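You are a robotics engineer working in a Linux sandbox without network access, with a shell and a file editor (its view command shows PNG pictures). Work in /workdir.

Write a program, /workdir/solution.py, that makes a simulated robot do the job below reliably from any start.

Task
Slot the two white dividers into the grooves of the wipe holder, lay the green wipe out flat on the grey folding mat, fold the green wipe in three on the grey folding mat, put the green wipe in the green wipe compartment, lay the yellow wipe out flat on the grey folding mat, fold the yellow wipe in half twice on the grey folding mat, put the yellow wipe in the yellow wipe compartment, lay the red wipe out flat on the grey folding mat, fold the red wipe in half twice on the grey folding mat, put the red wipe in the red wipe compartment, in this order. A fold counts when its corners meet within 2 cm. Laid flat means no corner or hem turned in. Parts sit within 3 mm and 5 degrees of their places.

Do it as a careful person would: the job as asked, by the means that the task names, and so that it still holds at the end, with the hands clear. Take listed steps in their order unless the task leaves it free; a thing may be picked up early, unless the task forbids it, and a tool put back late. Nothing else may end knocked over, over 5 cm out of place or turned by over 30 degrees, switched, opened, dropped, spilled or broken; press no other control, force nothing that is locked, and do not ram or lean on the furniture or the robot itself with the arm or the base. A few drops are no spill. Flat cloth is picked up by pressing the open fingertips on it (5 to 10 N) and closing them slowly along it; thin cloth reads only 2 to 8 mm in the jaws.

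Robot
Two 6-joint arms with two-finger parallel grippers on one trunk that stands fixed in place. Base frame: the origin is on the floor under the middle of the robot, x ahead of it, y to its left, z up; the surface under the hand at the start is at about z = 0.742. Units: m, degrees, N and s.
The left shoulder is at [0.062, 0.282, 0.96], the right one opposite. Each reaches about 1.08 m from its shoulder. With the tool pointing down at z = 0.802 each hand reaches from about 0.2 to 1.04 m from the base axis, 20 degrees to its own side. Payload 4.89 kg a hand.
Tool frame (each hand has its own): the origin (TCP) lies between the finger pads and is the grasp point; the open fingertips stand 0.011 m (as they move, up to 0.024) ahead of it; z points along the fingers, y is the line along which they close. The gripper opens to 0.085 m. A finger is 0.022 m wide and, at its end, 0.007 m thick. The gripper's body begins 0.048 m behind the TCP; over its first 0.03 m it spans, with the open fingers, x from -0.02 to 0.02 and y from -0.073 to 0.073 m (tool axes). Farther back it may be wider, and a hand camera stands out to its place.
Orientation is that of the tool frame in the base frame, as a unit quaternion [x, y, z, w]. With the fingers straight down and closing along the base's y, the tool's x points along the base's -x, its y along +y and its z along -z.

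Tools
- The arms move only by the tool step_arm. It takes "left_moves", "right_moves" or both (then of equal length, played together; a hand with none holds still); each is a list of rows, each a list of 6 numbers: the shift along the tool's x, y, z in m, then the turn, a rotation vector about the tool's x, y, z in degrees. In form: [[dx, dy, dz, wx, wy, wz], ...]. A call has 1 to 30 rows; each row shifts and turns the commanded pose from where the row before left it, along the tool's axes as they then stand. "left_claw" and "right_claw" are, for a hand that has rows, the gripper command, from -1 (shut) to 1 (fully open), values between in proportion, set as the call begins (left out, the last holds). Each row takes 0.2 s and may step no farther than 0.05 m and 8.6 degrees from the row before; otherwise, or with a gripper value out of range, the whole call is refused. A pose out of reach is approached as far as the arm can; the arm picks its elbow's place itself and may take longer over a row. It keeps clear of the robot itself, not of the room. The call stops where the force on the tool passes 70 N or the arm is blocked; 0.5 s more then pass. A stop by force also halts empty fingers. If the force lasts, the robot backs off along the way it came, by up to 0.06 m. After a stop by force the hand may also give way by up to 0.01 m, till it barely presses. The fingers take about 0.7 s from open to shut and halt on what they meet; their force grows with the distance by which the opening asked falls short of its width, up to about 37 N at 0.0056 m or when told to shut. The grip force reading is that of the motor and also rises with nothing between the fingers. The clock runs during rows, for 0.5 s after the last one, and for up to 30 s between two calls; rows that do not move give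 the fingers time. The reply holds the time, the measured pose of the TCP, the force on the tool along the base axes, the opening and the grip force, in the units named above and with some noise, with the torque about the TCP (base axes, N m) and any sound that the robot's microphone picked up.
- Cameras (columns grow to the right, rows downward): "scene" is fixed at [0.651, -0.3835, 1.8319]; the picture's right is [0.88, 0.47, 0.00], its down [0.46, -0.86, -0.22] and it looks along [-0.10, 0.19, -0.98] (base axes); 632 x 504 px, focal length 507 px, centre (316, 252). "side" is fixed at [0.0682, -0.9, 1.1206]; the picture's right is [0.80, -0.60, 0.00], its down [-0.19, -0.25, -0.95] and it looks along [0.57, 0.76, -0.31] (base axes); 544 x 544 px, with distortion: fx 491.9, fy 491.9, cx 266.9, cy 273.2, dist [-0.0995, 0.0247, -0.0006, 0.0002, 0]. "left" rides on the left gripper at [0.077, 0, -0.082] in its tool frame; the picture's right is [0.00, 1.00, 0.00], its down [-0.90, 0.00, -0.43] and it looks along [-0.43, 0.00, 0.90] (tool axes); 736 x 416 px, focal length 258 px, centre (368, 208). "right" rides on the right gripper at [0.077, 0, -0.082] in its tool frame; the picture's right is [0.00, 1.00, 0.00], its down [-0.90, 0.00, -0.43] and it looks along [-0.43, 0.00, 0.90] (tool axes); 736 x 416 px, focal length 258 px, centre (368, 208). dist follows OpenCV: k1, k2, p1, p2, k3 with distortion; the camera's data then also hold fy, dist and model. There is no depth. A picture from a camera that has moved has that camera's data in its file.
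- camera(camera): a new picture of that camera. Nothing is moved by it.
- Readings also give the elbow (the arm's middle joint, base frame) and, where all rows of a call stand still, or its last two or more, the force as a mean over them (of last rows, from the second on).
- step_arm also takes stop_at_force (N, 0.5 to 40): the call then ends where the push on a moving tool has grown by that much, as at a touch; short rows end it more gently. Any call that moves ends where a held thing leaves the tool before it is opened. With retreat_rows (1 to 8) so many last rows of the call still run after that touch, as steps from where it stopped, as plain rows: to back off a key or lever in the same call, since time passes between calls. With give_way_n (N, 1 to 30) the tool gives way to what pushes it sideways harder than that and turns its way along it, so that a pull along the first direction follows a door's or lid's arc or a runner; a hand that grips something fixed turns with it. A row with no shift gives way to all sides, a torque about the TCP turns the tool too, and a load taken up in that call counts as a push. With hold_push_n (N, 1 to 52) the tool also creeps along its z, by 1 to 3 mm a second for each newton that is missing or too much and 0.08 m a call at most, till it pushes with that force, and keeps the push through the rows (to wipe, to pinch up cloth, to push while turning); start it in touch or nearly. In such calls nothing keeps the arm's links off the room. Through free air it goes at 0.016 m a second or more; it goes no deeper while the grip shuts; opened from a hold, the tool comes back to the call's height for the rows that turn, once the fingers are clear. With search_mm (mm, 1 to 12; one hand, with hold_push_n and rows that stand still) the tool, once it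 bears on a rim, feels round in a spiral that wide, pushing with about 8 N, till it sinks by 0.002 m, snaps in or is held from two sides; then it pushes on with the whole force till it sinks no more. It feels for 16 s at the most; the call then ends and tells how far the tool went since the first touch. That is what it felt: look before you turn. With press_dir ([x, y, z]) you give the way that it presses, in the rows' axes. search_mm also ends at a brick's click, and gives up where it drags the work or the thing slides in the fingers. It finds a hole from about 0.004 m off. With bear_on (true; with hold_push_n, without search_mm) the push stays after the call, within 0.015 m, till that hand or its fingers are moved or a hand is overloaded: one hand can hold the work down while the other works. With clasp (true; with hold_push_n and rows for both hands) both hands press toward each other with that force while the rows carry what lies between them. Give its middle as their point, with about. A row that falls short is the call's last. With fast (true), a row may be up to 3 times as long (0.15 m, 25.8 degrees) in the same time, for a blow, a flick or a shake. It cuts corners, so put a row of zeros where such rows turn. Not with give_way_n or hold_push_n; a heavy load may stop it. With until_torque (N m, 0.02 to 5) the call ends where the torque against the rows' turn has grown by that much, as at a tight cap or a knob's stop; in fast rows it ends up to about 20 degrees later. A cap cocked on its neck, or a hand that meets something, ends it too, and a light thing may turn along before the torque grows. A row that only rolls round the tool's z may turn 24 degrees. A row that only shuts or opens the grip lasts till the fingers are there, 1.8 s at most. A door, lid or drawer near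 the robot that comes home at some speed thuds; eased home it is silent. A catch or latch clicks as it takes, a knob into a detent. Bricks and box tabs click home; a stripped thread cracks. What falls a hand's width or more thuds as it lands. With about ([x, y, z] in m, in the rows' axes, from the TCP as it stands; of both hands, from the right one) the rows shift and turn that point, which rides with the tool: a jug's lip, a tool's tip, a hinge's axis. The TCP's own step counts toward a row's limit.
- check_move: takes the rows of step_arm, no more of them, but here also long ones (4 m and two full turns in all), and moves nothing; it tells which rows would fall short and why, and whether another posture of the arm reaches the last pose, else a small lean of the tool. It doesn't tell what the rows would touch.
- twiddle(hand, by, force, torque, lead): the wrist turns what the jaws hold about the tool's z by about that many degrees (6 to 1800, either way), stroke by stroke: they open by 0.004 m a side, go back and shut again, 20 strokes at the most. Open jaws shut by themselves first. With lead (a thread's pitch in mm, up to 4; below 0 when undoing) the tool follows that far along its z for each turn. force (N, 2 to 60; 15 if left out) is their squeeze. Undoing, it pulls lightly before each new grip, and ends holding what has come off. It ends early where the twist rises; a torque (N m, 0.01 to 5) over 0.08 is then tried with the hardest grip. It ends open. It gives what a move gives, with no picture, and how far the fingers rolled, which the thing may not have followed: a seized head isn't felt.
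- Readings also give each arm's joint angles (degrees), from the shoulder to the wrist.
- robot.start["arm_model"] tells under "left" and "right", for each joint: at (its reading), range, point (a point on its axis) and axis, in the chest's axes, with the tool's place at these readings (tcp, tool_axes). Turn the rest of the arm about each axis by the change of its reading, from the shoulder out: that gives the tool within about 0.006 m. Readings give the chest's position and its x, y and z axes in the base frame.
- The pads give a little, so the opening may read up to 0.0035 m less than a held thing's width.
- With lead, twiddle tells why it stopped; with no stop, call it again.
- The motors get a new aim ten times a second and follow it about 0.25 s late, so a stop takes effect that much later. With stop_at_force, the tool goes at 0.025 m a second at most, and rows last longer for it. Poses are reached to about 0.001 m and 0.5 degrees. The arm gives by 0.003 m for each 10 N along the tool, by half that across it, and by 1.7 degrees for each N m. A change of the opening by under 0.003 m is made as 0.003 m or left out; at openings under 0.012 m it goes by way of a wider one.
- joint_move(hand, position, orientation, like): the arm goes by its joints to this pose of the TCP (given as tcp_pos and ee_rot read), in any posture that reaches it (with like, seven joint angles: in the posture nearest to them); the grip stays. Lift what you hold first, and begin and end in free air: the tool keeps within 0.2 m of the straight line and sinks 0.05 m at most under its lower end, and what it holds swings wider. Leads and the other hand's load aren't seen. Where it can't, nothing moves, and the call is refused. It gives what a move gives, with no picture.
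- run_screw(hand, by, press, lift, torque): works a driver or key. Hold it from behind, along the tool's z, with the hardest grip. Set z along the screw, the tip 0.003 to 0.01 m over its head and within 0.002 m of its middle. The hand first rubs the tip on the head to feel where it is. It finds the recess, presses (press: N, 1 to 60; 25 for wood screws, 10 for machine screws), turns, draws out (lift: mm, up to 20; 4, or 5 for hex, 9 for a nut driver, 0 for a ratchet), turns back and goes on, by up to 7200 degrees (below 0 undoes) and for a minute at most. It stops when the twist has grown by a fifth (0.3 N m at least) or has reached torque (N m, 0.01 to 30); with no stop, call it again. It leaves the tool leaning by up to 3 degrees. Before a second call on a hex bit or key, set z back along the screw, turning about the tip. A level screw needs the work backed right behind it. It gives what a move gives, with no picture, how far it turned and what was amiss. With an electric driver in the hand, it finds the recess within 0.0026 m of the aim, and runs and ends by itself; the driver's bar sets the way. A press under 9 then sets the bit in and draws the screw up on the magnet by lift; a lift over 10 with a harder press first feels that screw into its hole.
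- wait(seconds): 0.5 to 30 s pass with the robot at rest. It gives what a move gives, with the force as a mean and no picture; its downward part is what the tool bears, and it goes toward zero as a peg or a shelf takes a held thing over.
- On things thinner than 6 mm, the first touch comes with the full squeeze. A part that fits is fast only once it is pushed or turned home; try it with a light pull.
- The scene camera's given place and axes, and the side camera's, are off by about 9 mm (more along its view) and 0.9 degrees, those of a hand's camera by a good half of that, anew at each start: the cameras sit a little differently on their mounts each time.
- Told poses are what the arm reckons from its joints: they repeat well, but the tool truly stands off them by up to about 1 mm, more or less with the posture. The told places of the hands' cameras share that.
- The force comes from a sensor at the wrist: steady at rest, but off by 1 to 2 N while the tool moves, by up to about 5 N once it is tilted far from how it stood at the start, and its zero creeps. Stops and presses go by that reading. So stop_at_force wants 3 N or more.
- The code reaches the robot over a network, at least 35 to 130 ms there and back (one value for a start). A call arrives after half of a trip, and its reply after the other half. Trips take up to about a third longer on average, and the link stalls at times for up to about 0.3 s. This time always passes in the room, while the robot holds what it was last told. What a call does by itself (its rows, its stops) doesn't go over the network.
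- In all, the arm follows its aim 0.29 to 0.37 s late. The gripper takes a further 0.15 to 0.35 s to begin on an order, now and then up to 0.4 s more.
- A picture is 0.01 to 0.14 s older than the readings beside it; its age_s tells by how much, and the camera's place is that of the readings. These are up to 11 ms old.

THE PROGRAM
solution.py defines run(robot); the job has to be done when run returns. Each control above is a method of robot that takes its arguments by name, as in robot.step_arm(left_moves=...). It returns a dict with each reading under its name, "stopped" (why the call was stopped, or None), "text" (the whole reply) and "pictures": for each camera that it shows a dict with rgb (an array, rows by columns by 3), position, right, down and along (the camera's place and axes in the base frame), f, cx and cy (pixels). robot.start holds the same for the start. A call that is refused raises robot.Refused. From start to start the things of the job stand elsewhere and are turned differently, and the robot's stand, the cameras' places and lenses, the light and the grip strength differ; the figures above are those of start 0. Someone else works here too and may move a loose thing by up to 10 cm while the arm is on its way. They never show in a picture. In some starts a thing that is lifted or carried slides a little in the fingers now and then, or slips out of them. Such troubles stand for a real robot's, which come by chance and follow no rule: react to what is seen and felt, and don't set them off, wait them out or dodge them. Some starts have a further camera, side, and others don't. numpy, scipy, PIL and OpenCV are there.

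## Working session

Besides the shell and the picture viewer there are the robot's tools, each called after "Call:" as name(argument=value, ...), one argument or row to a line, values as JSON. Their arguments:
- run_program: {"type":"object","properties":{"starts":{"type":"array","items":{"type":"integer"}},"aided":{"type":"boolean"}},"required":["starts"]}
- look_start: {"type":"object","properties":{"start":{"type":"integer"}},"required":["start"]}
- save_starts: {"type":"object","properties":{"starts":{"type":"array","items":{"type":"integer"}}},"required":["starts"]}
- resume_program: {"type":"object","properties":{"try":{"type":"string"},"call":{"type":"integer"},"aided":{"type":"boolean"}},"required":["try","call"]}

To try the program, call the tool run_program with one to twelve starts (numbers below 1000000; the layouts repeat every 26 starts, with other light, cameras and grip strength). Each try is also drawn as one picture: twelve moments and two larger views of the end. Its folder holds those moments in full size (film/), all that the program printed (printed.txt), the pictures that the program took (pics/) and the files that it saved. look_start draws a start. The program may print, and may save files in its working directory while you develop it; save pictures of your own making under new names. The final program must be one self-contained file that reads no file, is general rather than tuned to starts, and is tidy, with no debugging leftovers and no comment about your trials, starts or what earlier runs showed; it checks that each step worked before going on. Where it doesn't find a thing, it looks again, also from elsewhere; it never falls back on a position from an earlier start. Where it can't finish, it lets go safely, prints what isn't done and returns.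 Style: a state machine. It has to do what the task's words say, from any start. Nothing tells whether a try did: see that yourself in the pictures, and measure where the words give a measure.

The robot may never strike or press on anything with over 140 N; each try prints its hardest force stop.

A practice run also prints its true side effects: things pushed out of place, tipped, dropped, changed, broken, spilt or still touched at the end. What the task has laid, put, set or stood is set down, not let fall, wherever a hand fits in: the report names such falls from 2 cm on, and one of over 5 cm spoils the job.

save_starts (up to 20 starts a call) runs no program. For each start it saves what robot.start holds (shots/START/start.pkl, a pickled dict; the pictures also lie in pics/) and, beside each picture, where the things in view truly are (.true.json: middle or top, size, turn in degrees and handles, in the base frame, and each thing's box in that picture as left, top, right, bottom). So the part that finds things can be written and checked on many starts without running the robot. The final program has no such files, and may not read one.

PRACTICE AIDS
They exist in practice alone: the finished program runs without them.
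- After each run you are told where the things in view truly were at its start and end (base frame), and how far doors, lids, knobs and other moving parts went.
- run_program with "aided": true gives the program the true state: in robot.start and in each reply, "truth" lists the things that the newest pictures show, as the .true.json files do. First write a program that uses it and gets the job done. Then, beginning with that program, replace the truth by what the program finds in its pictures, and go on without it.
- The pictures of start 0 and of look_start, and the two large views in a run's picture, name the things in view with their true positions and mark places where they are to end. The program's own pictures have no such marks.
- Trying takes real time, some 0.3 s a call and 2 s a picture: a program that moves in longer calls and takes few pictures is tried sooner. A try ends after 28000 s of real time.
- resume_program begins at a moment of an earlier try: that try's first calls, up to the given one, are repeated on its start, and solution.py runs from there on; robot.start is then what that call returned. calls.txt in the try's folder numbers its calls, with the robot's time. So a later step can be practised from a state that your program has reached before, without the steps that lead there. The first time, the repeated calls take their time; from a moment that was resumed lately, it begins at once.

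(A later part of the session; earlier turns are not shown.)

```bash
cd /workdir; wc -l src/*.py; cat src/a_head.py src/dbg.py src/b_motion.py
```

```text
   53 src/a_head.py
  171 src/b_motion.py
  113 src/c_camera.py
  161 src/d_survey.py
   62 src/dbg.py
  110 src/e_cell.py
  168 src/f_dividers.py
  123 src/g_shape.py
  240 src/h_cloth.py
  204 src/i_flat.py
  128 src/j_fold.py
  178 src/k_job.py
 1711 total
"""Slots two dividers into a wipe holder, then flattens, folds and stows three wipes."""
from collections import Counter
from dataclasses import dataclass, replace
from enum import Enum, auto

import cv2
import numpy as np
from scipy import ndimage
from scipy.optimize import least_squares
from scipy.spatial.transform import Rotation

HANDS = ("left", "right")
SIDE = {"left": 1.0, "right": -1.0}
OTHER = {"left": "right", "right": "left"}
UP = np.array([0.0, 0.0, 1.0])


class StepFailed(Exception):
    """A step did not give the result that it should."""


def unit(v):
    v = np.asarray(v, float)
    return v / max(np.linalg.norm(v), 1e-9)


def dist(a, b):
    return float(np.linalg.norm(np.asarray(a) - np.asarray(b)))


def perp(v):
    return np.array([-v[1], v[0]])


def cross(a, b):
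    return a[0] * b[1] - a[1] * b[0]


def heading(v):
    return float(np.degrees(np.arctan2(v[1], v[0])))


def toward(degrees):
    return np.array([np.cos(np.radians(degrees)), np.sin(np.radians(degrees))])


def wrap(degrees, period=360.0):
    return (degrees + period / 2) % period - period / 2


def at(xy, z):
    return np.array([xy[0], xy[1], z], float)


import time, pickle, os, sys, json  #DBG
np.set_printoptions(precision=4, suppress=True, linewidth=200)
T0 = time.time()
def log(*a):
    with open('log.txt', 'a') as f: print(f'[{time.time()-T0:5.0f}]', *a, file=f)
NCALL = [0]
def dbg_move(arms, part, t_real, t_sim, options):
    L = arms.reading
    for t in L.get('truth') or []:
        if t['name'].endswith('wipe'): TRUTH[t['name']] = t
    s = ' '.join(f"{h[0]} {L[h+'_tcp_pos']} e{1000*dist(L[h+'_tcp_pos'],part[h][-1].pos):.0f} F{L[h+'_force']} o{L[h+'_opening']}" for h in part)
    extra = [l for l in L['text'].split('\n') if not (l.startswith(('t:', 'left_', 'right_', 'chest', 'truth')) or 'joints allow' in l)]
    log(f"  t={L['t']:.1f} ({L['t']-t_sim:.1f}s, real {time.time()-t_real:.1f})", s, options or '', (L['stopped'] or '')[:110], [e[:200] for e in extra if not L['stopped'] or e[:30] not in L['stopped']] or '')
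def truth_of(reply, name):
    return [t for t in (reply.get('truth') or []) if t['name'] == name]
def save_img(name, rgb):
    cv2.imwrite(name + '.jpg', np.ascontiguousarray(rgb[..., ::-1]), [cv2.IMWRITE_JPEG_QUALITY, 92])
def save_pkl(name, obj):
    pickle.dump(obj, open(name + '.pkl', 'wb'))
TRUTH = {}
NLOOK = [0]
def dbg_look(cell, view, reply):
    NLOOK[0] += 1
    TRUTH.pop('white divider', None)
    for t in reply.get('truth') or []:
        if t['name'] == 'white divider': TRUTH.setdefault(t['name'], []).append(t)
        else: TRUTH[t['name']] = t
    pic = dict(view.picture); pic['rgb'] = np.asarray(reply['pictures'][view.name]['rgb'])
    save_pkl(f'look{NLOOK[0]:03d}_{view.name}', {'pic': pic, 'name': view.name, 'error': cell.errors[view.name], 'gains': cell.gains[view.name], 'truth': dict(TRUTH), 'mat': cell.mat and (cell.mat.origin, cell.mat.turn), 'holder': cell.holder and (cell.holder.origin, cell.holder.turn), 't': cell.arms.reading['t']})
    log('look', NLOOK[0], view.name)
def dbg_wipe(cell, colour, tag):
    t = TRUTH.get(colour + ' wipe')
    if t:
        c = np.array(t['own_corners'])
        log('TRUTH', tag, colour, 'open', t['lies_open'], 'top', t['top_z'], 'sides', [round(dist(c[i], c[(i+1) % 4]), 3) for i in range(4)], (c - at(cell.mat.origin, 0.741)).round(3).tolist())
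def guarded(f):
    def g(robot):
        try: f(robot)
        except Exception:
            import traceback; log(traceback.format_exc()); print('EXC', traceback.format_exc()[-200:])
    return g
NSNAP = [0]
def snap(robot, hand, crop=True):
    p = np.asarray(robot.camera(camera=hand)['pictures'][hand]['rgb']); NSNAP[0] += 1
    save_img(f'snap{NSNAP[0]:02d}', p[110:340, 208:528] if crop is True else p[crop] if crop else p)
P = dict(drop=1.15, hold=0.018, inset=0.025, second=0.06, aside=0.002, beyond1=0.002, beyond2=0.0, beyond3=0.010, cover=0.008, back=0.03, least=1.8, spine=0.012, looks=60, redo=True)
def start_number():
    try: return int(os.getcwd().split('start')[-1])
    except ValueError: return 0
def dbg_fold(cell, colour, tag):
    t = TRUTH.get(colour + ' wipe')
    if not t: return
    c = 1000 * (np.array(t['own_corners']) - at(cell.mat.origin, 0.741))
    d = c[:, None] - c[None]; d2 = np.linalg.norm(d[..., :2], axis=-1); d3 = np.linalg.norm(d, axis=-1)
    near = (d2 < 45)
    log('TRUE', tag, colour[0], t['lies_open'], ' '.join('%.0f,%.0f,%.0f' % tuple(p) for p in c), 'max2d %.0f 3d %.0f' % (d2[near].max(), d3[near].max()) if near.sum() > 4 else '')
def dbg_hang(cloth, hand, tag):
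    tip = cloth.arms.measured(hand).tip
    for t in cloth.arms.reading.get('truth') or []:
        if t['name'].endswith('wipe') and t['name'][:-5] == P.get('colour'):
            log('HANG', tag, ' '.join('%.0f,%.0f,%.0f' % tuple(p) for p in 1000 * (np.array(t['own_corners']) - tip)))

# ---------------------------------------------------------------- arms

FULL_OPENING = 0.085
TIP = 0.024                 # fingertips ahead of the TCP with the jaws nearly shut
FINGER = 0.007              # thickness of a fingertip
TOOL_LENGTH = 0.242         # wrist centre to TCP
WRIST_LINK = 0.100
WRIST_OFFSET = 0.134        # wrist centre beside the plane of the arm
ARM_SPAN = 0.812            # upper arm and forearm, almost stretched


@dataclass(frozen=True)
class Pose:
    """A TCP pose. The hand camera faces along `yaw`; `lean` is the horizontal
    direction in which the fingers point, its length their angle from the vertical."""
    pos: np.ndarray
    yaw: float = 0.0
    lean: tuple = (0.0, 0.0)

    @property
    def axes(self):
        tilt = Rotation.from_rotvec([self.lean[1], -self.lean[0], 0.0], degrees=True)
        turn = Rotation.from_euler("z", self.yaw, degrees=True)
        return (tilt * turn).as_matrix() @ np.diag([-1.0, 1.0, -1.0])

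    @property
    def tip(self):
        return self.pos + TIP * self.axes[:, 2]

    @staticmethod
    def with_tip(tip, yaw=0.0, lean=(0.0, 0.0)):
        pose = Pose(np.asarray(tip, float), yaw, tuple(lean))
        return pose.shifted(-TIP * pose.axes[:, 2])

    @staticmethod
    def from_axes(pos, axes, near_yaw):
        z = axes[:, 2]
        lean = unit(z[:2]) * np.degrees(np.arccos(np.clip(-z[2], -1, 1)))
        turn = Pose(pos, 0.0, lean).axes.T @ axes
        yaw = -np.degrees(np.arctan2(turn[1, 0], turn[0, 0]))
        return Pose(np.array(pos, float), near_yaw + wrap(yaw - near_yaw), tuple(lean))

    def shifted(self, by):
        return replace(self, pos=self.pos + np.asarray(by, float))

    def raised(self, by):
        return self.shifted(by * UP)

    def at_height(self, z):
        return replace(self, pos=at(self.pos, z))

    def blend(self, other, t):
        lean = (1 - t) * np.asarray(self.lean) + t * np.asarray(other.lean)
        return Pose((1 - t) * self.pos + t * other.pos, (1 - t) * self.yaw + t * other.yaw, tuple(lean))

    def angle_to(self, other):
        return float(np.hypot(self.yaw - other.yaw, dist(self.lean, other.lean)))


def eased(poses, rows):
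    if rows == 1:
        return poses
    table = np.array([[*p.pos, p.yaw, *p.lean] for p in poses])
    table = np.pad(table, ((rows - 1, rows - 1), (0, 0)), mode="edge")
    means = np.lib.stride_tricks.sliding_window_view(table, rows, axis=0).mean(axis=-1)
    return [Pose(m[:3], m[3], tuple(m[4:])) for m in means]


def claw_for(opening):
    return float(np.clip(2 * opening / FULL_OPENING - 1, -1, 1))


class Arms:
    """Turns paths of poses into step_arm calls and keeps track of the commanded poses."""

    def __init__(self, robot):
        self.robot = robot
        self.reading = robot.start
        chest = np.array(robot.start["chest position"])
        self.shoulder = {h: chest + robot.start["arm_model"][h]["point"][0] for h in HANDS}
        self.aim = {h: self.measured(h) for h in HANDS}

    def measured(self, hand):
        axes = Rotation.from_quat(self.reading[hand + "_ee_rot"]).as_matrix()
        joints = self.reading[hand + "_joint angles"]
        return Pose.from_axes(self.reading[hand + "_tcp_pos"], axes, SIDE[hand] * (joints[-1] - joints[0]))

    def opening(self, hand):
        return self.reading[hand + "_opening"]

    def force(self, hand):
        return np.array(self.reading.get(hand + "_mean force", self.reading[hand + "_force"]))

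    def links(self, hand, pose):
        """The wrist centre, the end of the forearm and the heading of the arm's plane."""
        z = pose.axes[:, 2]
        centre = pose.pos - TOOL_LENGTH * z
        out = (centre - self.shoulder[hand])[:2]
        offset = np.degrees(np.arcsin(min(1.0, WRIST_OFFSET / np.linalg.norm(out))))
        azimuth = heading(out) + SIDE[hand] * offset
        normal = at(perp(toward(azimuth)), 0.0)
        forearm_end = centre - WRIST_LINK * unit(np.cross(z, normal)) + SIDE[hand] * WRIST_OFFSET * normal
        return centre, forearm_end, azimuth

    def spare_reach(self, hand, pose):
        """How far the pose is inside the arm's reach (m); below zero it is out of reach."""
        _, forearm_end, azimuth = self.links(hand, pose)
        span = dist(forearm_end, self.shoulder[hand])
        return min(ARM_SPAN - span, span - 0.17, (165.0 - abs(pose.yaw - azimuth)) / 100)

    def within_reach(self, hand, pose, level=False, spare=0.012):
        """The pose, leaned outward about the fingertips as far as the reach asks for.
        With `level` it leans only about the closing line, so both fingertips stay equally high."""
        out = unit((pose.pos - self.shoulder[hand])[:2])
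        if level:
            out = toward(pose.yaw) * np.sign(out @ toward(pose.yaw))
        tries = [Pose.with_tip(pose.tip, pose.yaw, np.asarray(pose.lean) + angle * out) for angle in range(0, 46, 3)]
        fitting = [p for p in tries if self.spare_reach(hand, p) >= spare]
        return fitting[0] if fitting else max(tries, key=lambda p: self.spare_reach(hand, p))

    def move(self, paths, step=0.048, opening=None, rest=0, ease=1, **options):
        """Leads one or both hands through their poses; returns why it was stopped, or None.
        `ease` spreads each change of speed over so many rows, which keeps a hanging cloth from swinging."""
        paths = {h: [p] if isinstance(p, Pose) else list(p) for h, p in paths.items()}
        turn_step = 24.0 if options.get("fast") else 8.3
        poses = {h: [self.aim[h]] for h in paths}
        for goals in zip(*paths.values()):
            legs = [(h, poses[h][-1], goal) for h, goal in zip(paths, goals)]
            count = max(max(dist(a.pos, b.pos) / step, a.angle_to(b) / turn_step) for _, a, b in legs)
            count = max(1, int(np.ceil(count)))
            for h, a, b in legs:
                poses[h] += [a.blend(b, k / count) for k in range(1, count + 1)]
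        for h in paths:
            poses[h] = eased(poses[h], ease) + [poses[h][-1]] * rest
        total = len(next(iter(poses.values()))) - 1
        for first in range(0, total, 30):
            part = {h: poses[h][first:first + 31] for h in paths}
            call = {h + "_moves": [self._row(a, b) for a, b in zip(p, p[1:])] for h, p in part.items()}
            if opening is not None:
                call.update({h + "_claw": claw_for(opening) for h in paths})
            t_real, t_sim = time.time(), self.reading["t"]  #DBG
            self.reading = self.robot.step_arm(**call, **options)
            dbg_move(self, part, t_real, t_sim, options)  #DBG
            for h in paths:
                self._track(h, part[h][-1], pressing=bool(options.keys() & {"hold_push_n", "stop_at_force"}))
            if self.reading["stopped"]:
                return self.reading["stopped"]
        return None

    def grip(self, hands, opening, rest=0, **options):
        return self.move({h: self.aim[h] for h in hands}, opening=opening, rest=rest, **options)

    def wait(self, seconds):
        self.reading = self.robot.wait(seconds=seconds)

    def _track(self, hand, wanted, pressing):
        """Where the arm did not get to its aim, the robot goes on from where the tool stands."""
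        actual = self.measured(hand)
        if pressing:
            along = actual.axes[:, 2]
            actual = actual.shifted(0.0003 * max(0.0, -self.force(hand) @ along) * along)
        arrived = dist(actual.pos, wanted.pos) < 0.0012 and actual.angle_to(wanted) < 0.7
        self.aim[hand] = wanted if arrived else actual

    @staticmethod
    def _row(a, b):
        shift = a.axes.T @ (b.pos - a.pos)
        turn = Rotation.from_matrix(a.axes.T @ b.axes).as_rotvec(degrees=True)
        return [round(float(v), 6) for v in (*shift, *turn)]
```

```bash
cd /workdir; cat src/c_camera.py src/d_survey.py src/e_cell.py
```

```text
# ---------------------------------------------------------------- cameras

MAT_Z = 0.741
CELL = 0.001                # metres per pixel of a top view
FINGER_SHADE = np.array([(0, 416), (0, 400), (175, 325), (250, 247), (292, 247), (292, 300), (262, 380),
                         (474, 380), (444, 300), (444, 247), (492, 247), (565, 325), (736, 400), (736, 416)])


class View:
    """A picture with its camera. `error` holds the camera's shift and turn on its mount,
    in its own axes, and the share by which its focal length is off."""

    def __init__(self, name, picture, error):
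        self.name, self.picture, self.rgb = name, picture, np.asarray(picture["rgb"])
        told = np.column_stack([picture[k] for k in ("right", "down", "along")])
        self.axes = told @ Rotation.from_rotvec(error[3:6]).as_matrix()
        self.position = np.asarray(picture["position"]) + told @ error[:3]
        self.centre = np.array([picture["cx"], picture["cy"]]) - 0.5
        self.focal = picture["f"] * (1 + error[6])

    def with_error(self, error):
        return View(self.name, self.picture, error)

    def project(self, points):
        local = (np.asarray(points) - self.position) @ self.axes
        return self.centre + self.focal * local[..., :2] / np.maximum(local[..., 2:], 1e-3)

    def rays(self, pixels):
        flat = (np.asarray(pixels, float) - self.centre) / self.focal
        return np.concatenate([flat, np.ones_like(flat[..., :1])], axis=-1) @ self.axes.T

    def on_plane(self, pixels, z):
        rays = self.rays(pixels)
        return self.position + rays * (np.asarray(z)[..., None] - self.position[2]) / rays[..., 2:]

    def clear(self):
        """1 where the picture shows the room, 0 where the hand's own fingers are."""
        mask = np.ones(self.rgb.shape[:2], np.float32)
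        if self.name in HANDS:
            cv2.fillPoly(mask, [FINGER_SHADE.astype(np.int32)], 0.0)
            if self.picture.get("opening", FULL_OPENING) < 0.08:
                mask[228:, 250:492] = 0.0
        return mask

    def sample(self, image, points):
        pixels = self.project(points).astype(np.float32)
        return cv2.remap(np.asarray(image, np.float32), pixels[..., 0], pixels[..., 1], cv2.INTER_LINEAR)


@dataclass(frozen=True)
class Frame:
    """A place and a turn (degrees) on the table."""
    origin: np.ndarray
    turn: float = 0.0

    def direction(self, local):
        local = np.asarray(local, float)
        return local[..., :1] * toward(self.turn) + local[..., 1:2] * toward(self.turn + 90)

    def place(self, local):
        return self.origin + self.direction(local)

    def local(self, points):
        shift = np.asarray(points)[..., :2] - self.origin
        return np.stack([shift @ toward(self.turn), shift @ toward(self.turn + 90)], axis=-1)


class TopView:
    """A picture redrawn as seen from straight above; columns run along x and rows along y."""

    def __init__(self, view, middle, half, z=MAT_Z, cell=CELL):
        self.view, self.cell = view, cell
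        self.corner = np.asarray(middle, float)[:2] - half
        steps = np.arange(int(2 * half / cell)) * cell
        x, y = np.meshgrid(self.corner[0] + steps, self.corner[1] + steps)
        self.grid = np.dstack([x, y, np.full_like(x, z)])
        self.rgb = view.sample(view.rgb, self.grid)
        self.seen = view.sample(view.clear(), self.grid) > 0.99

    def to_table(self, pixels):
        return self.corner + np.asarray(pixels, float) * self.cell

    def to_pixels(self, points):
        return (np.asarray(points)[..., :2] - self.corner) / self.cell

    def covered_by(self, frame, half_size):
        return np.all(np.abs(frame.local(self.grid)) <= half_size, axis=-1)


def lifted(points, z):
    points = np.asarray(points, float)
    return np.concatenate([points, np.full_like(points[..., :1], z)], axis=-1)


def rectangle(middle, half_size):
    return np.asarray(middle) + np.array([(-1, -1), (1, -1), (1, 1), (-1, 1)]) * np.asarray(half_size)


def find_edges(view, image, points, outward, z, reach, contrast):
    """Looks along `outward` from each point for a rise of the image; gives the pixels and which were found."""
    steps = np.linspace(-reach, reach, 2 * int(reach / 0.0004) + 1)
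    lines = lifted(points[:, None] + outward[:, None] * steps[:, None], z)
    profile = view.sample(image, lines)
    slope = ndimage.gaussian_filter1d(profile, 2.5, axis=1, order=1, mode="nearest")
    best = np.clip(slope.argmax(axis=1), 1, len(steps) - 2)
    rows = np.arange(len(points))
    before, peak, after = (slope[rows, best + k] for k in (-1, 0, 1))
    offset = steps[best] + (steps[1] - steps[0]) * 0.5 * (after - before) / np.maximum(2 * peak - before - after, 1e-6)
    rise = profile[rows, np.minimum(best + 6, len(steps) - 1)] - profile[rows, np.maximum(best - 6, 0)]
    found = (view.sample(view.clear(), lines).min(axis=1) > 0.99) & (rise > contrast) & (np.abs(offset) < reach)
    return view.project(lifted(points + outward * offset[:, None], z)), found


# ---------------------------------------------------------------- the holder and the mat

# The holder's frame has its origin where the line of the grooves crosses the middle wall.
FLOOR_Z = 0.7445
RIM_Z = 0.780
LABELS = {"red": (-0.091, -0.086), "yellow": (-0.091, 0.086), "green": (0.071, 0.0)}
LABEL_HALF = (0.030, 0.055)
COMPARTMENT_HALF = {"red": (0.084, 0.084), "yellow": (0.084, 0.084), "green": (0.064, 0.170)}
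HOLDER_MIDDLE = (-0.020, 0.0)
HOLDER_HALF = (0.159, 0.174)
MAT_HALF = (0.170, 0.185)
MAT_TINT = (0.975, 0.995, 1.03)
HUES = {"red": (-25.0, 17.0), "yellow": (38.0, 70.0), "green": (80.0, 175.0), "wood": (19.0, 38.0)}
CAMERA_DOUBT = {"scene": [0.007] * 3 + [0.012] * 3 + [0.01], "hand": [0.003] * 3 + [0.006] * 3 + [0.008]}


def hue_and_saturation(rgb):
    hsv = cv2.cvtColor(np.asarray(rgb, np.float32), cv2.COLOR_RGB2HSV)
    return wrap(hsv[..., 0]), hsv[..., 1]


def colour_mask(rgb, colour, least_saturation=0.24):
    hue, saturation = hue_and_saturation(rgb)
    low, high = HUES[colour]
    return (hue > low) & (hue < high) & (saturation > least_saturation) & (rgb.max(axis=-1) > 12)


def disc(radius):
    return cv2.getStructuringElement(cv2.MORPH_ELLIPSE, (2 * int(radius) + 1,) * 2)


def opened(mask, radius):
    return cv2.morphologyEx(mask.astype(np.uint8), cv2.MORPH_OPEN, disc(radius)) > 0


def closed(mask, radius):
    return cv2.morphologyEx(mask.astype(np.uint8), cv2.MORPH_CLOSE, disc(radius)) > 0


def grown(mask, radius):
    return cv2.dilate(mask.astype(np.uint8), disc(radius)) > 0


def outlines(mask):
    found, _ = cv2.findContours(mask.astype(np.uint8), cv2.RETR_EXTERNAL, cv2.CHAIN_APPROX_NONE)
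    return sorted((c[:, 0].astype(np.float32) for c in found), key=cv2.contourArea, reverse=True)


def filled(outline, shape):
    return cv2.fillPoly(np.zeros(shape, np.uint8), [np.round(outline).astype(np.int32)], 1) > 0


def whole_table(view, z=MAT_Z, cell=0.002):
    return TopView(view, (0.7, 0.0), 0.8, z, cell)


def find_holder(view):
    """The holder, from at least two of its coloured labels on their white sheets; or None."""
    top = whole_table(view, FLOOR_Z)
    _, saturation = hue_and_saturation(top.rgb)
    pale = (saturation < 0.25) & (top.rgb.min(axis=2) > 1.15 * np.median(top.rgb.mean(axis=2)[top.seen]))
    seen = {}
    for colour in LABELS:
        for outline in outlines(closed(opened(colour_mask(top.rgb, colour, 0.3), 1), 2))[:8]:
            middle, size, _ = cv2.minAreaRect(outline)
            label = filled(outline, pale.shape)
            fits = np.allclose(sorted(size), 2 * np.array(LABEL_HALF) / top.cell, rtol=0.2)
            if fits and pale[grown(label, 4) & ~grown(label, 2)].mean() > 0.5:
                seen[colour] = top.to_table(middle)
    if len(seen) < 2:
        return None
    model, found = np.array([LABELS[c] for c in seen]), np.array(list(seen.values()))
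    a, b = model - model.mean(axis=0), found - found.mean(axis=0)
    turn = np.degrees(np.arctan2(cross(a.T, b.T).sum(), (a * b).sum()))
    holder = Frame(found.mean(axis=0) - Frame(np.zeros(2), turn).direction(model.mean(axis=0)), turn)
    return holder if np.abs(holder.place(model) - found).max() < 0.012 else None


def find_mat(view):
    """The mat, as a dark grey rectangle with wood round it; or None."""
    top = whole_table(view, cell=0.005)
    _, saturation = hue_and_saturation(top.rgb)
    wood = colour_mask(top.rgb, "wood", 0.3) & top.seen
    if not wood.any():
        return None
    grey = (saturation < 0.25) & (top.rgb.max(axis=2) < 0.85 * np.median(top.rgb.max(axis=2)[wood])) & top.seen
    offsets = np.dstack(np.meshgrid(*[np.arange(-56, 57) * top.cell] * 2))
    best, mat = 1.25, None
    for turn in np.arange(-90.0, 90.0, 3.0):
        beyond = (np.abs(Frame(np.zeros(2), turn).local(offsets)) - MAT_HALF).max(axis=-1)
        inside, ring = (beyond < 0) & (beyond > -0.04), (beyond > 0) & (beyond < 0.012)
        score = (cv2.filter2D(grey.astype(np.float32), -1, inside / inside.sum())
                 + cv2.filter2D(wood.astype(np.float32), -1, ring / ring.sum()))
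        _, peak, _, place = cv2.minMaxLoc(score)
        if peak > best:
            best, mat = peak, Frame(top.to_table(place), turn)
    return mat


class Marks:
    """Points along the edges of rectangles that lie at one height in a thing's own frame."""

    def __init__(self, middles, half_size, z, spacing, shade, contrast):
        points, outward = [], []
        for middle in middles:
            corners = rectangle(middle, half_size)
            for a, b in zip(corners, np.roll(corners, -1, axis=0)):
                shares = np.linspace(0.08, 0.92, max(3, int(dist(a, b) / spacing)))
                points += [a + t * (b - a) for t in shares]
                outward += [-perp(unit(b - a))] * len(shares)
        self.points, self.outward = np.array(points), np.array(outward)
        self.z, self.shade, self.contrast = z, shade, contrast

    def misfit(self, view, frame, pixels, found):
        local = frame.local(view.on_plane(pixels[found], self.z))
        return ((local - self.points[found]) * self.outward[found]).sum(axis=1)

    def trace(self, view, frame, reaches=(0.014, 0.007, 0.004)):
        """Draws the frame onto the edges in the picture: the frame, the edge pixels, which were found."""
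        image = self.shade(view.rgb.astype(np.float32))
        for reach in reaches:
            pixels, found = find_edges(view, image, frame.place(self.points), frame.direction(self.outward),
                                       self.z, reach, self.contrast)
            start = np.array([*frame.origin, frame.turn])

            def residuals(x):
                stay = (x - start) / [0.02, 0.02, 5.0]
                return np.r_[self.misfit(view, Frame(x[:2], x[2]), pixels, found) / (reach / 5), stay]

            x = least_squares(residuals, start, loss="cauchy", x_scale=[1e-3, 1e-3, 0.3]).x
            frame = Frame(x[:2], x[2])
        return frame, pixels, found


HOLDER_MARKS = Marks(LABELS.values(), LABEL_HALF, FLOOR_Z, 0.008, lambda rgb: rgb.min(axis=2), 25)
MAT_MARKS = Marks([(0.0, 0.0)], MAT_HALF, MAT_Z, 0.015, lambda rgb: rgb[..., 0] - rgb[..., 2], 15)


def adjust(sightings, holder, mat):
    """Fits the holder, the mat and the cameras' errors to all edges seen.
    A sighting is (view, marks, pixels, found). Also gives the typical misfit."""
    cameras = sorted({view.name for view, *_ in sightings})
    doubt = np.concatenate([CAMERA_DOUBT["hand" if c in HANDS else "scene"] for c in cameras])

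    def unpack(x):
        errors = {c: x[6 + 7 * k:13 + 7 * k] for k, c in enumerate(cameras)}
        return {HOLDER_MARKS: Frame(x[:2], x[2]), MAT_MARKS: Frame(x[3:5], x[5])}, errors

    def misfits(x):
        frames, errors = unpack(x)
        return np.concatenate([marks.misfit(view.with_error(errors[view.name]), frames[marks], pixels, found)
                               for view, marks, pixels, found in sightings])

    x = np.r_[holder.origin, holder.turn, mat.origin, mat.turn, np.zeros(len(doubt))]
    scale = np.r_[[1e-3, 1e-3, 0.3] * 2, doubt]
    for noise in (0.004, 0.0007):
        x = least_squares(lambda x: np.r_[misfits(x) / noise, x[6:] / doubt], x, loss="soft_l1", x_scale=scale).x
    frames, errors = unpack(x)
    return frames[HOLDER_MARKS], frames[MAT_MARKS], errors, float(np.median(np.abs(misfits(x))))


# ---------------------------------------------------------------- the work cell

TRAVEL_Z = 0.90             # a TCP at this height clears everything on the table


class Cell:
    """The arms and the cameras, with what is known of the holder and the mat."""

    def __init__(self, robot):
        self.robot = robot
        self.arms = Arms(robot)
        self.errors = {name: np.zeros(7) for name in ("scene", *HANDS)}
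        self.gains = {name: np.ones(3) for name in self.errors}
        self.holder = self.mat = None

    def look(self, camera):
        reply = self.robot.camera(camera=camera)
        picture = dict(reply["pictures"][camera])
        picture["rgb"] = np.asarray(picture["rgb"], np.float32) * self.gains[camera].astype(np.float32)
        if camera in HANDS:
            picture["opening"] = self.arms.opening(camera)
        view = View(camera, picture, self.errors[camera])
        dbg_look(self, view, reply)  #DBG
        return view

    def travel(self, goals, opening=FULL_OPENING):
        """Takes empty hands to their goals, by way of a height that is clear."""
        arms = self.arms
        low = {h: arms.aim[h].raised(max(0.0, TRAVEL_Z - 0.04 - arms.aim[h].pos[2])) for h in goals}
        if any(dist(low[h].pos, arms.aim[h].pos) > 0.02 for h in goals):
            arms.move({h: arms.within_reach(h, low[h]) for h in goals}, step=0.1, fast=True)
        paths = {}
        for h, goal in goals.items():
            over = [p.at_height(max(p.pos[2], TRAVEL_Z)) for p in (arms.aim[h], goal)]
            paths[h] = [arms.within_reach(h, p) for p in over] + [goal]
        for _ in range(2):
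            arms.move(paths, step=0.13, opening=opening, fast=True)
            if all(dist(arms.measured(h).pos, goals[h].pos) < 0.008 for h in goals):
                return
            paths = goals
        raise StepFailed("a hand did not get to its place")

    def parked(self, hand):
        """A pose beside the mat, out of the other hand's way."""
        middle = self.mat.origin if self.mat else (0.55, 0.0)
        return Pose(np.array([0.48, middle[1] + SIDE[hand] * 0.42, 1.05]))

    def viewpoint(self, hand, target, height, yaw=0.0, z=MAT_Z):
        """The pose whose camera, `height` above the target, has it in the middle of its clear field."""
        shift = 0.077 - 0.19 * height
        pose = Pose(at(np.asarray(target)[:2] + shift * toward(yaw), z + height - 0.082), yaw)
        return self.arms.within_reach(hand, pose)

    def look_at(self, hand, target, height, yaw=0.0):
        """A picture from above the target, with the other hand out of the way."""
        self.travel({hand: self.viewpoint(hand, target, height, yaw), OTHER[hand]: self.parked(OTHER[hand])})
        return self.look(hand)

    def survey(self):
        """Finds the holder and the mat, and calibrates the cameras on their edges."""
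        self.travel({h: self.parked(h) for h in HANDS})
        views = self._first_sight()
        holder, mat = self.holder, self.mat
        rounds = [(mat.origin, 0.45, 0.0, holder.place((-0.03, 0.0)), 0.36, 0.0),
                  (mat.place((0.0, -0.08)), 0.30, -80.0, holder.place((-0.01, -0.08)), 0.24, -90.0),
                  (mat.place((-0.04, 0.06)), 0.26, 60.0, holder.place((-0.01, -0.02)), 0.22, 90.0)]
        for left_target, left_height, left_yaw, right_target, right_height, right_yaw in rounds:
            self.travel({"left": self.viewpoint("left", left_target, left_height, left_yaw),
                         "right": self.viewpoint("right", right_target, right_height, right_yaw)})
            views += [self.look(h) for h in HANDS]
        holder = find_holder(views[-5]) or holder
        mat = find_mat(views[-6]) or mat
        sightings = []
        for view in views:
            guesses = (self.holder, self.mat) if view.name == "scene" else (holder, mat)
            for marks, guess in zip((HOLDER_MARKS, MAT_MARKS), guesses):
                _, pixels, found = marks.trace(view, guess)
                if found.sum() >= 12:
                    sightings.append((view, marks, pixels, found))
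        holder, mat, errors, misfit = adjust(sightings, holder, mat)
        log('survey', holder, mat, {k: (v * 1000).round(1).tolist() for k, v in errors.items()}, misfit, [(v.name[0], int(f.sum())) for v, _, _, f in sightings])  #DBG
        if misfit > 0.001 or not set(HANDS) <= set(errors):
            raise StepFailed("the pictures of the holder and the mat do not agree")
        self.holder, self.mat = holder, mat
        self.errors.update(errors)
        for name in self.gains:
            self._balance([v.with_error(self.errors[name]) for v in views if v.name == name])

    def _first_sight(self):
        """A rough idea of the holder and the mat: from the scene camera, else from the hands'."""
        views = [self.look("scene")]
        self.holder, self.mat = find_holder(views[0]), find_mat(views[0])
        if self.holder and self.mat:
            return views
        for hand, y in (("right", -0.35), ("right", -0.1), ("left", 0.1), ("left", 0.35)):
            view = self.look_at(hand, (0.6, y), 0.5)
            self.holder, self.mat = self.holder or find_holder(view), self.mat or find_mat(view)
            if self.holder and self.mat:
                return []
        raise StepFailed("the holder or the mat was not found")

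    def _balance(self, views):
        """Takes out a camera's colour cast, with the grey mat as the reference."""
        tops = [TopView(view, self.mat.origin, 0.15, cell=0.005) for view in views]
        grey = np.concatenate([top.rgb[top.seen] for top in tops] or [np.zeros((0, 3))])
        if len(grey) > 200:
            grey = np.median(grey, axis=0)
            self.gains[views[0].name] *= grey.mean() / grey * MAT_TINT
```

```bash
cd /workdir; cat src/f_dividers.py src/g_shape.py
```

```text
# ---------------------------------------------------------------- dividers

DIVIDER_LENGTH, DIVIDER_THICKNESS, DIVIDER_HEIGHT = 0.164, 0.004, 0.056
RACKED_TOP = 0.808
SEATED_TOP = 0.800
GRIP_DEPTH = 0.028          # fingertips below the divider's top edge
SLOTS = (0.086, -0.086)     # their middles along the line of the grooves


def whiteness(rgb):
    """High on white, low on wood, on black and on coloured things."""
    return 2 * rgb.min(axis=-1) - rgb.max(axis=-1)


def find_dividers(view, holder):
    """Frames (x along the length) of the top edges of the dividers that stand outside the holder."""
    top = whole_table(view, RACKED_TOP, 0.0015)
    ground = view.on_plane(view.project(top.grid), MAT_Z)
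    wood = colour_mask(top.rgb, "wood", 0.3) & top.seen
    if not wood.any():
        return []
    on_table = filled(cv2.convexHull(np.argwhere(opened(wood, 3))[:, ::-1])[:, 0], wood.shape)
    tray = Frame(holder.place(HOLDER_MIDDLE), holder.turn)
    rim = view.on_plane(view.project(top.grid), RIM_Z)
    hidden = [np.all(np.abs(tray.local(p)) < np.add(HOLDER_HALF, 0.003), axis=-1) for p in (ground, rim)]
    level = 0.62 * np.median(top.rgb.max(axis=2)[wood])
    white = (whiteness(top.rgb) > level) & top.seen & on_table & ~hidden[0] & ~hidden[1]
    frames = []
    for outline in outlines(closed(white, 1)):
        corners = top.to_table(cv2.boxPoints(cv2.minAreaRect(outline)))
        along, across = sorted((corners[1] - corners[0], corners[2] - corners[1]), key=np.linalg.norm, reverse=True)
        if 0.85 < np.linalg.norm(along) / DIVIDER_LENGTH < 1.25 and np.linalg.norm(across) < 0.04:
            middle = corners.mean(axis=0)
            away = unit(across) * np.sign(across @ (middle - view.position[:2]))
            middle = middle + away * max(0.0, np.linalg.norm(across) - DIVIDER_THICKNESS) / 2
            frames.append(Frame(middle, wrap(heading(along) - 90, 180) + 90))
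    return frames


def trace_divider(view, frame, z):
    """The top edge of a divider, exactly, from a picture taken straight above it; or None."""
    image = whiteness(view.rgb)
    along = np.linspace(-0.065, 0.065, 27)
    for reach in (0.008, 0.003):
        sides = []
        for sign in (-1, 1):
            points = frame.place(np.c_[along, np.full_like(along, sign * DIVIDER_THICKNESS / 2)])
            inward = np.tile(frame.direction((0.0, -sign)), (len(along), 1))
            pixels, found = find_edges(view, image, points, inward, z, reach, 25)
            sides.append((frame.local(view.on_plane(pixels, z)), found))
        found = sides[0][1] & sides[1][1]
        if found.sum() < 12:
            return None
        slope, offset = np.polyfit(*((sides[0][0] + sides[1][0])[found] / 2).T, 1)
        frame = Frame(frame.place((0.0, offset)), frame.turn + np.degrees(slope))
    ends = np.array([(-1.0, 0.0), (1.0, 0.0)])
    pixels, found = find_edges(view, image, frame.place(ends * DIVIDER_LENGTH / 2), frame.direction(-ends), z, 0.014, 25)
    ends = view.on_plane(pixels, z)[:, :2]
    log('trace_divider', frame, found, dist(*ends))  #DBG
    if not found.all() or abs(dist(*ends) - DIVIDER_LENGTH) > 0.01:
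        return None
    return Frame(ends.mean(axis=0), frame.turn)


class Dividers:
    """Takes dividers from their rack and slots them into the holder, with the right hand."""
    HAND = "right"
    OPENING = 0.026

    def __init__(self, cell):
        self.cell, self.arms = cell, cell.arms
        self.taken_from = None

    def slot(self, index):
        return Frame(self.cell.holder.place((0.0, SLOTS[index])), self.cell.holder.turn + 90)

    def look_down_on(self, frame, z):
        """A picture from straight above the length of a divider."""
        pose = Pose(at(frame.place((0.008, 0.0)), z + 0.135), frame.turn)
        self.cell.travel({self.HAND: self.arms.within_reach(self.HAND, pose, level=True)})
        return self.cell.look(self.HAND)

    def locate(self):
        """The nearest divider that still stands in the rack."""
        cell, holder = self.cell, self.cell.holder
        for camera, target in (("right", (0.2, 0.0)), ("scene", None), ("right", (0.1, 0.25)), ("right", (0.0, -0.1))):
            pose = cell.parked("right") if target is None else cell.viewpoint("right", holder.place(target), 0.33, 90.0)
            cell.travel({"right": pose, "left": cell.parked("left")})
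            frames = find_dividers(cell.look(camera), holder)
            log('dividers', frames)  #DBG
            for frame in sorted(frames, key=lambda f: dist(f.origin, holder.origin)):
                exact = trace_divider(self.look_down_on(frame, RACKED_TOP), frame, RACKED_TOP)
                if exact:
                    return exact
        raise StepFailed("no standing divider was found")

    def holding(self):
        return 0.001 < self.arms.opening(self.HAND) < 0.008

    def carry(self, path, **options):
        stopped = self.arms.move({self.HAND: path}, **options)
        log('DIV', self.arms.opening(self.HAND), [(t['centre'], t['yaw'], t['tilt']) for t in self.arms.reading.get('truth') or [] if t['name'] == 'white divider'])  #DBG
        if not self.holding():
            raise StepFailed("the divider slipped from the fingers")
        return stopped

    def pick(self, frame):
        hand, arms = self.HAND, self.arms
        grasp = Pose.with_tip(at(frame.origin, RACKED_TOP - GRIP_DEPTH), frame.turn)
        self.cell.travel({hand: grasp.raised(0.045)}, opening=self.OPENING)
        if arms.move({hand: grasp}, stop_at_force=8):
            raise StepFailed("the fingers met something above the divider")
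        arms.grip([hand], 0.0)
        self.taken_from = grasp
        self.carry(grasp.raised(0.052), step=0.015)

    def offset_in_hand(self):
        """How far the held divider's middle is from the fingers along its length, told by its visible end."""
        here, view = self.arms.measured(self.HAND), self.cell.look(self.HAND)
        frame, z = Frame(here.pos[:2], here.yaw), here.tip[2] + GRIP_DEPTH
        end, inward = frame.place([(-DIVIDER_LENGTH / 2, 0.0)]), frame.direction([(1.0, 0.0)])
        pixels, found = find_edges(view, whiteness(view.rgb), end, inward, z, 0.014, 15)
        offset = frame.local(view.on_plane(pixels, z))[0, 0] + DIVIDER_LENGTH / 2
        log('OFFSET', round(1000 * offset, 1), found)  #DBG
        return offset if found[0] else 0.0

    def insert(self, index):
        hand, arms, slot = self.HAND, self.arms, self.slot(index)
        seated = Pose.with_tip(at(slot.origin, SEATED_TOP - GRIP_DEPTH), slot.turn)
        self.carry([seated.shifted(at(slot.direction((0.0, -0.03)), 0.062)), seated.raised(0.055)], step=0.03, ease=2)
        for aside in (0.0, 0.0015, -0.0015):
            aim = seated.shifted(at(slot.direction((-self.offset_in_hand(), aside)), 0.0))
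            self.carry(aim.raised(0.050))
            self.carry(aim.raised(-0.004), stop_at_force=8)
            if arms.aim[hand].pos[2] < seated.pos[2] + 0.02:
                arms.grip([hand], None, rest=3, hold_push_n=15)
                arms.grip([hand], self.OPENING)
                arms.move({hand: aim.raised(0.06)})
                return
            self.carry(aim.raised(0.055))
        raise StepFailed("the divider does not enter its grooves")

    def is_seated(self, index):
        """Looks whether a divider stands in the slot, then presses both its ends home and feels their height."""
        hand, arms, slot = self.HAND, self.arms, self.slot(index)
        found = trace_divider(self.look_down_on(slot, SEATED_TOP), slot, SEATED_TOP)
        log('seated', found and slot.local(found.origin), TRUTH.get('white divider'))  #DBG
        if not found or abs(slot.local(found.origin)[1]) > 0.003 or abs(wrap(found.turn - slot.turn)) > 2.5:
            return False
        heights = []
        for along in (-0.055, 0.055):
            top = Pose.with_tip(at(slot.place((along, FINGER / 2)), SEATED_TOP), slot.turn)
            arms.move({hand: top.raised(0.03)}, opening=0.0)
            arms.move({hand: top.raised(-0.004)}, stop_at_force=12)
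            heights.append(arms.measured(hand).tip[2])
            arms.move({hand: top.raised(0.03)})
        log('HEIGHTS', np.round(heights, 4))  #DBG
        return max(heights) < SEATED_TOP + 0.003

    def let_go(self):
        """Frees the hand after a mishap. A divider that it still holds goes back where it was taken."""
        hand, arms = self.HAND, self.arms
        if self.holding():
            arms.move({hand: [arms.aim[hand].at_height(self.taken_from.pos[2] + 0.055), self.taken_from.raised(0.052)]}, step=0.03)
            arms.move({hand: self.taken_from.raised(-0.002)}, stop_at_force=8)
        if arms.opening(hand) < self.OPENING:
            arms.grip([hand], self.OPENING)

# ---------------------------------------------------------------- the outline of a wipe

WIPE_SIDE = 0.275


@dataclass
class Corner:
    """A point of an outline where two straight stretches meet."""
    point: np.ndarray
    edges: tuple            # unit vectors along the two stretches, away from the point
    lengths: tuple          # how far each of them stays straight
    angle: float
    blunt: float            # how far the outline stays behind the point


def line_through(points):
    middle = points.mean(axis=0)
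    along = np.linalg.svd(points - middle, full_matrices=False)[2][0]
    return middle, along * np.sign(along @ (points[-1] - points[0]))


def meeting(first, second):
    (p, u), (q, v) = first, second
    return p + u * cross(q - p, v) / cross(u, v)


class Shape:
    """The outline of a wipe on the table, anticlockwise, with a point every millimetre."""

    def __init__(self, outline):
        outline = ndimage.gaussian_filter1d(np.asarray(outline, float), 1.5, axis=0, mode="wrap")
        if cv2.contourArea(outline.astype(np.float32), oriented=True) < 0:
            outline = outline[::-1]
        loop = np.vstack([outline, outline[:1]])
        run = np.r_[0.0, np.cumsum(np.linalg.norm(np.diff(loop, axis=0), axis=1))]
        steps = np.arange(0.0, run[-1], 0.001)
        self.points = np.c_[np.interp(steps, run, loop[:, 0]), np.interp(steps, run, loop[:, 1])]
        self._millimetres = (1000 * self.points).astype(np.float32)
        moments = cv2.moments(self._millimetres)
        self.area = moments["m00"] * 1e-6
        self.middle = np.array([moments["m10"], moments["m01"]]) / moments["m00"] / 1000

    def depth(self, point):
        """How far the point is inside the outline; below zero it is outside."""
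        return cv2.pointPolygonTest(self._millimetres, tuple(1000.0 * np.asarray(point[:2])), True) / 1000

    def stretch(self, index, first, last):
        """The points from `first` to `last` millimetres on from a point; negative counts backward."""
        way = 1 if last >= first else -1
        return self.points[(index + np.arange(first, last + way, way)) % len(self.points)]

    def inward(self, index, span=12):
        ends = self.stretch(index, -span, span)
        return perp(unit(ends[-1] - ends[0]))

    def corners(self):
        before = self.points - np.roll(self.points, 20, axis=0)
        after = np.roll(self.points, -20, axis=0) - self.points
        bend = np.degrees(np.arctan2(cross(before.T, after.T), (before * after).sum(axis=1)))
        peaks = np.flatnonzero((bend > 35) & (bend == ndimage.maximum_filter1d(bend, 41, mode="wrap")))
        corners = []
        for index in peaks:
            lines = [line_through(self.stretch(index, 10 * way, 50 * way)) for way in (1, -1)]
            angle = np.degrees(np.arccos(np.clip(lines[0][1] @ lines[1][1], -1, 1)))
            if 25 < angle < 140:
                point = meeting(*lines)
                reaches = [self._straight(index, way, point) for way in (1, -1)]
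                corners.append(Corner(point, tuple(line[1] for line in lines), tuple(reaches), angle, -self.depth(point)))
        return corners

    def frame_corners(self):
        """The corners, anticlockwise, of the quadrilateral that the middle parts of four sides make."""
        corners = cv2.boxPoints(cv2.minAreaRect(self._millimetres)) / 1000.0
        if cross(corners[1] - corners[0], corners[2] - corners[1]) < 0:
            corners = corners[::-1]
        for band in (0.03, 0.012):
            lines = []
            for a, b in zip(corners, np.roll(corners, -1, axis=0)):
                along, aside = (self.points - a) @ unit(b - a) / dist(a, b), cross(unit(b - a), (self.points - a).T)
                chosen = np.flatnonzero((np.abs(along - 0.5) < 0.36) & (np.abs(aside) < band))
                lines.append(line_through(self.points[chosen]) if len(chosen) > 20 else (a, unit(b - a)))
            corners = np.array([meeting(lines[k - 1], lines[k]) for k in range(4)])
        return corners

    def _straight(self, index, way, start):
        length = 0.0
        for last in range(30, 300, 5):
            points = self.stretch(index, 8 * way, last * way)
            sway = cross(unit(points[-1] - start), (points - start).T)
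            if np.abs(sway).max() > 0.004 + 0.02 * last / 1000:
                break
            length = dist(points[-1], start)
        return length


def wipe_mask(top, colour):
    smooth = cv2.GaussianBlur(top.rgb, (0, 0), 0.001 / top.cell)
    return colour_mask(smooth, colour, {"green": 0.2, "yellow": 0.36, "red": 0.3}[colour]) & top.seen


def wipe_shape(view, colour, holder, near, half=0.36, z=MAT_Z):
    """The outline of a wipe, and whether all of it is in view; or (None, False)."""
    top = TopView(view, near, half, z, cell=CELL if half < 0.4 else 2 * CELL)
    speck = 0.0021 / top.cell
    mask = opened(closed(opened(wipe_mask(top, colour), speck), 2 * speck), speck)
    label = top.covered_by(Frame(holder.place(LABELS[colour]), holder.turn), np.add(LABEL_HALF, 0.012))
    for outline in outlines(mask)[:3]:
        if (filled(outline, mask.shape) & ~label).sum() * top.cell ** 2 > 0.003:
            border = grown(~np.pad(top.seen, 1), 3)[1:-1, 1:-1]
            cut = border[outline[:, 1].astype(int), outline[:, 0].astype(int)].mean()
            return Shape(top.to_table(outline)), cut < 0.01
    return None, False


def has_moved(view, colour, shape):
    """Whether a close picture shows bare ground where the wipe was."""
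    top = TopView(view, shape.middle, 0.25, cell=0.003)
    inside = ~grown(~filled(top.to_pixels(shape.points), top.seen.shape), 5) & ~grown(~top.seen, 6)
    inside &= np.linalg.norm(top.grid[..., :2] - view.position[:2], axis=-1) < 0.16
    bare = inside & ~wipe_mask(top, colour)
    log('moved?', int(inside.sum()), int(bare.sum()))  #DBG
    return bare.sum() > max(60, 0.15 * inside.sum())
```

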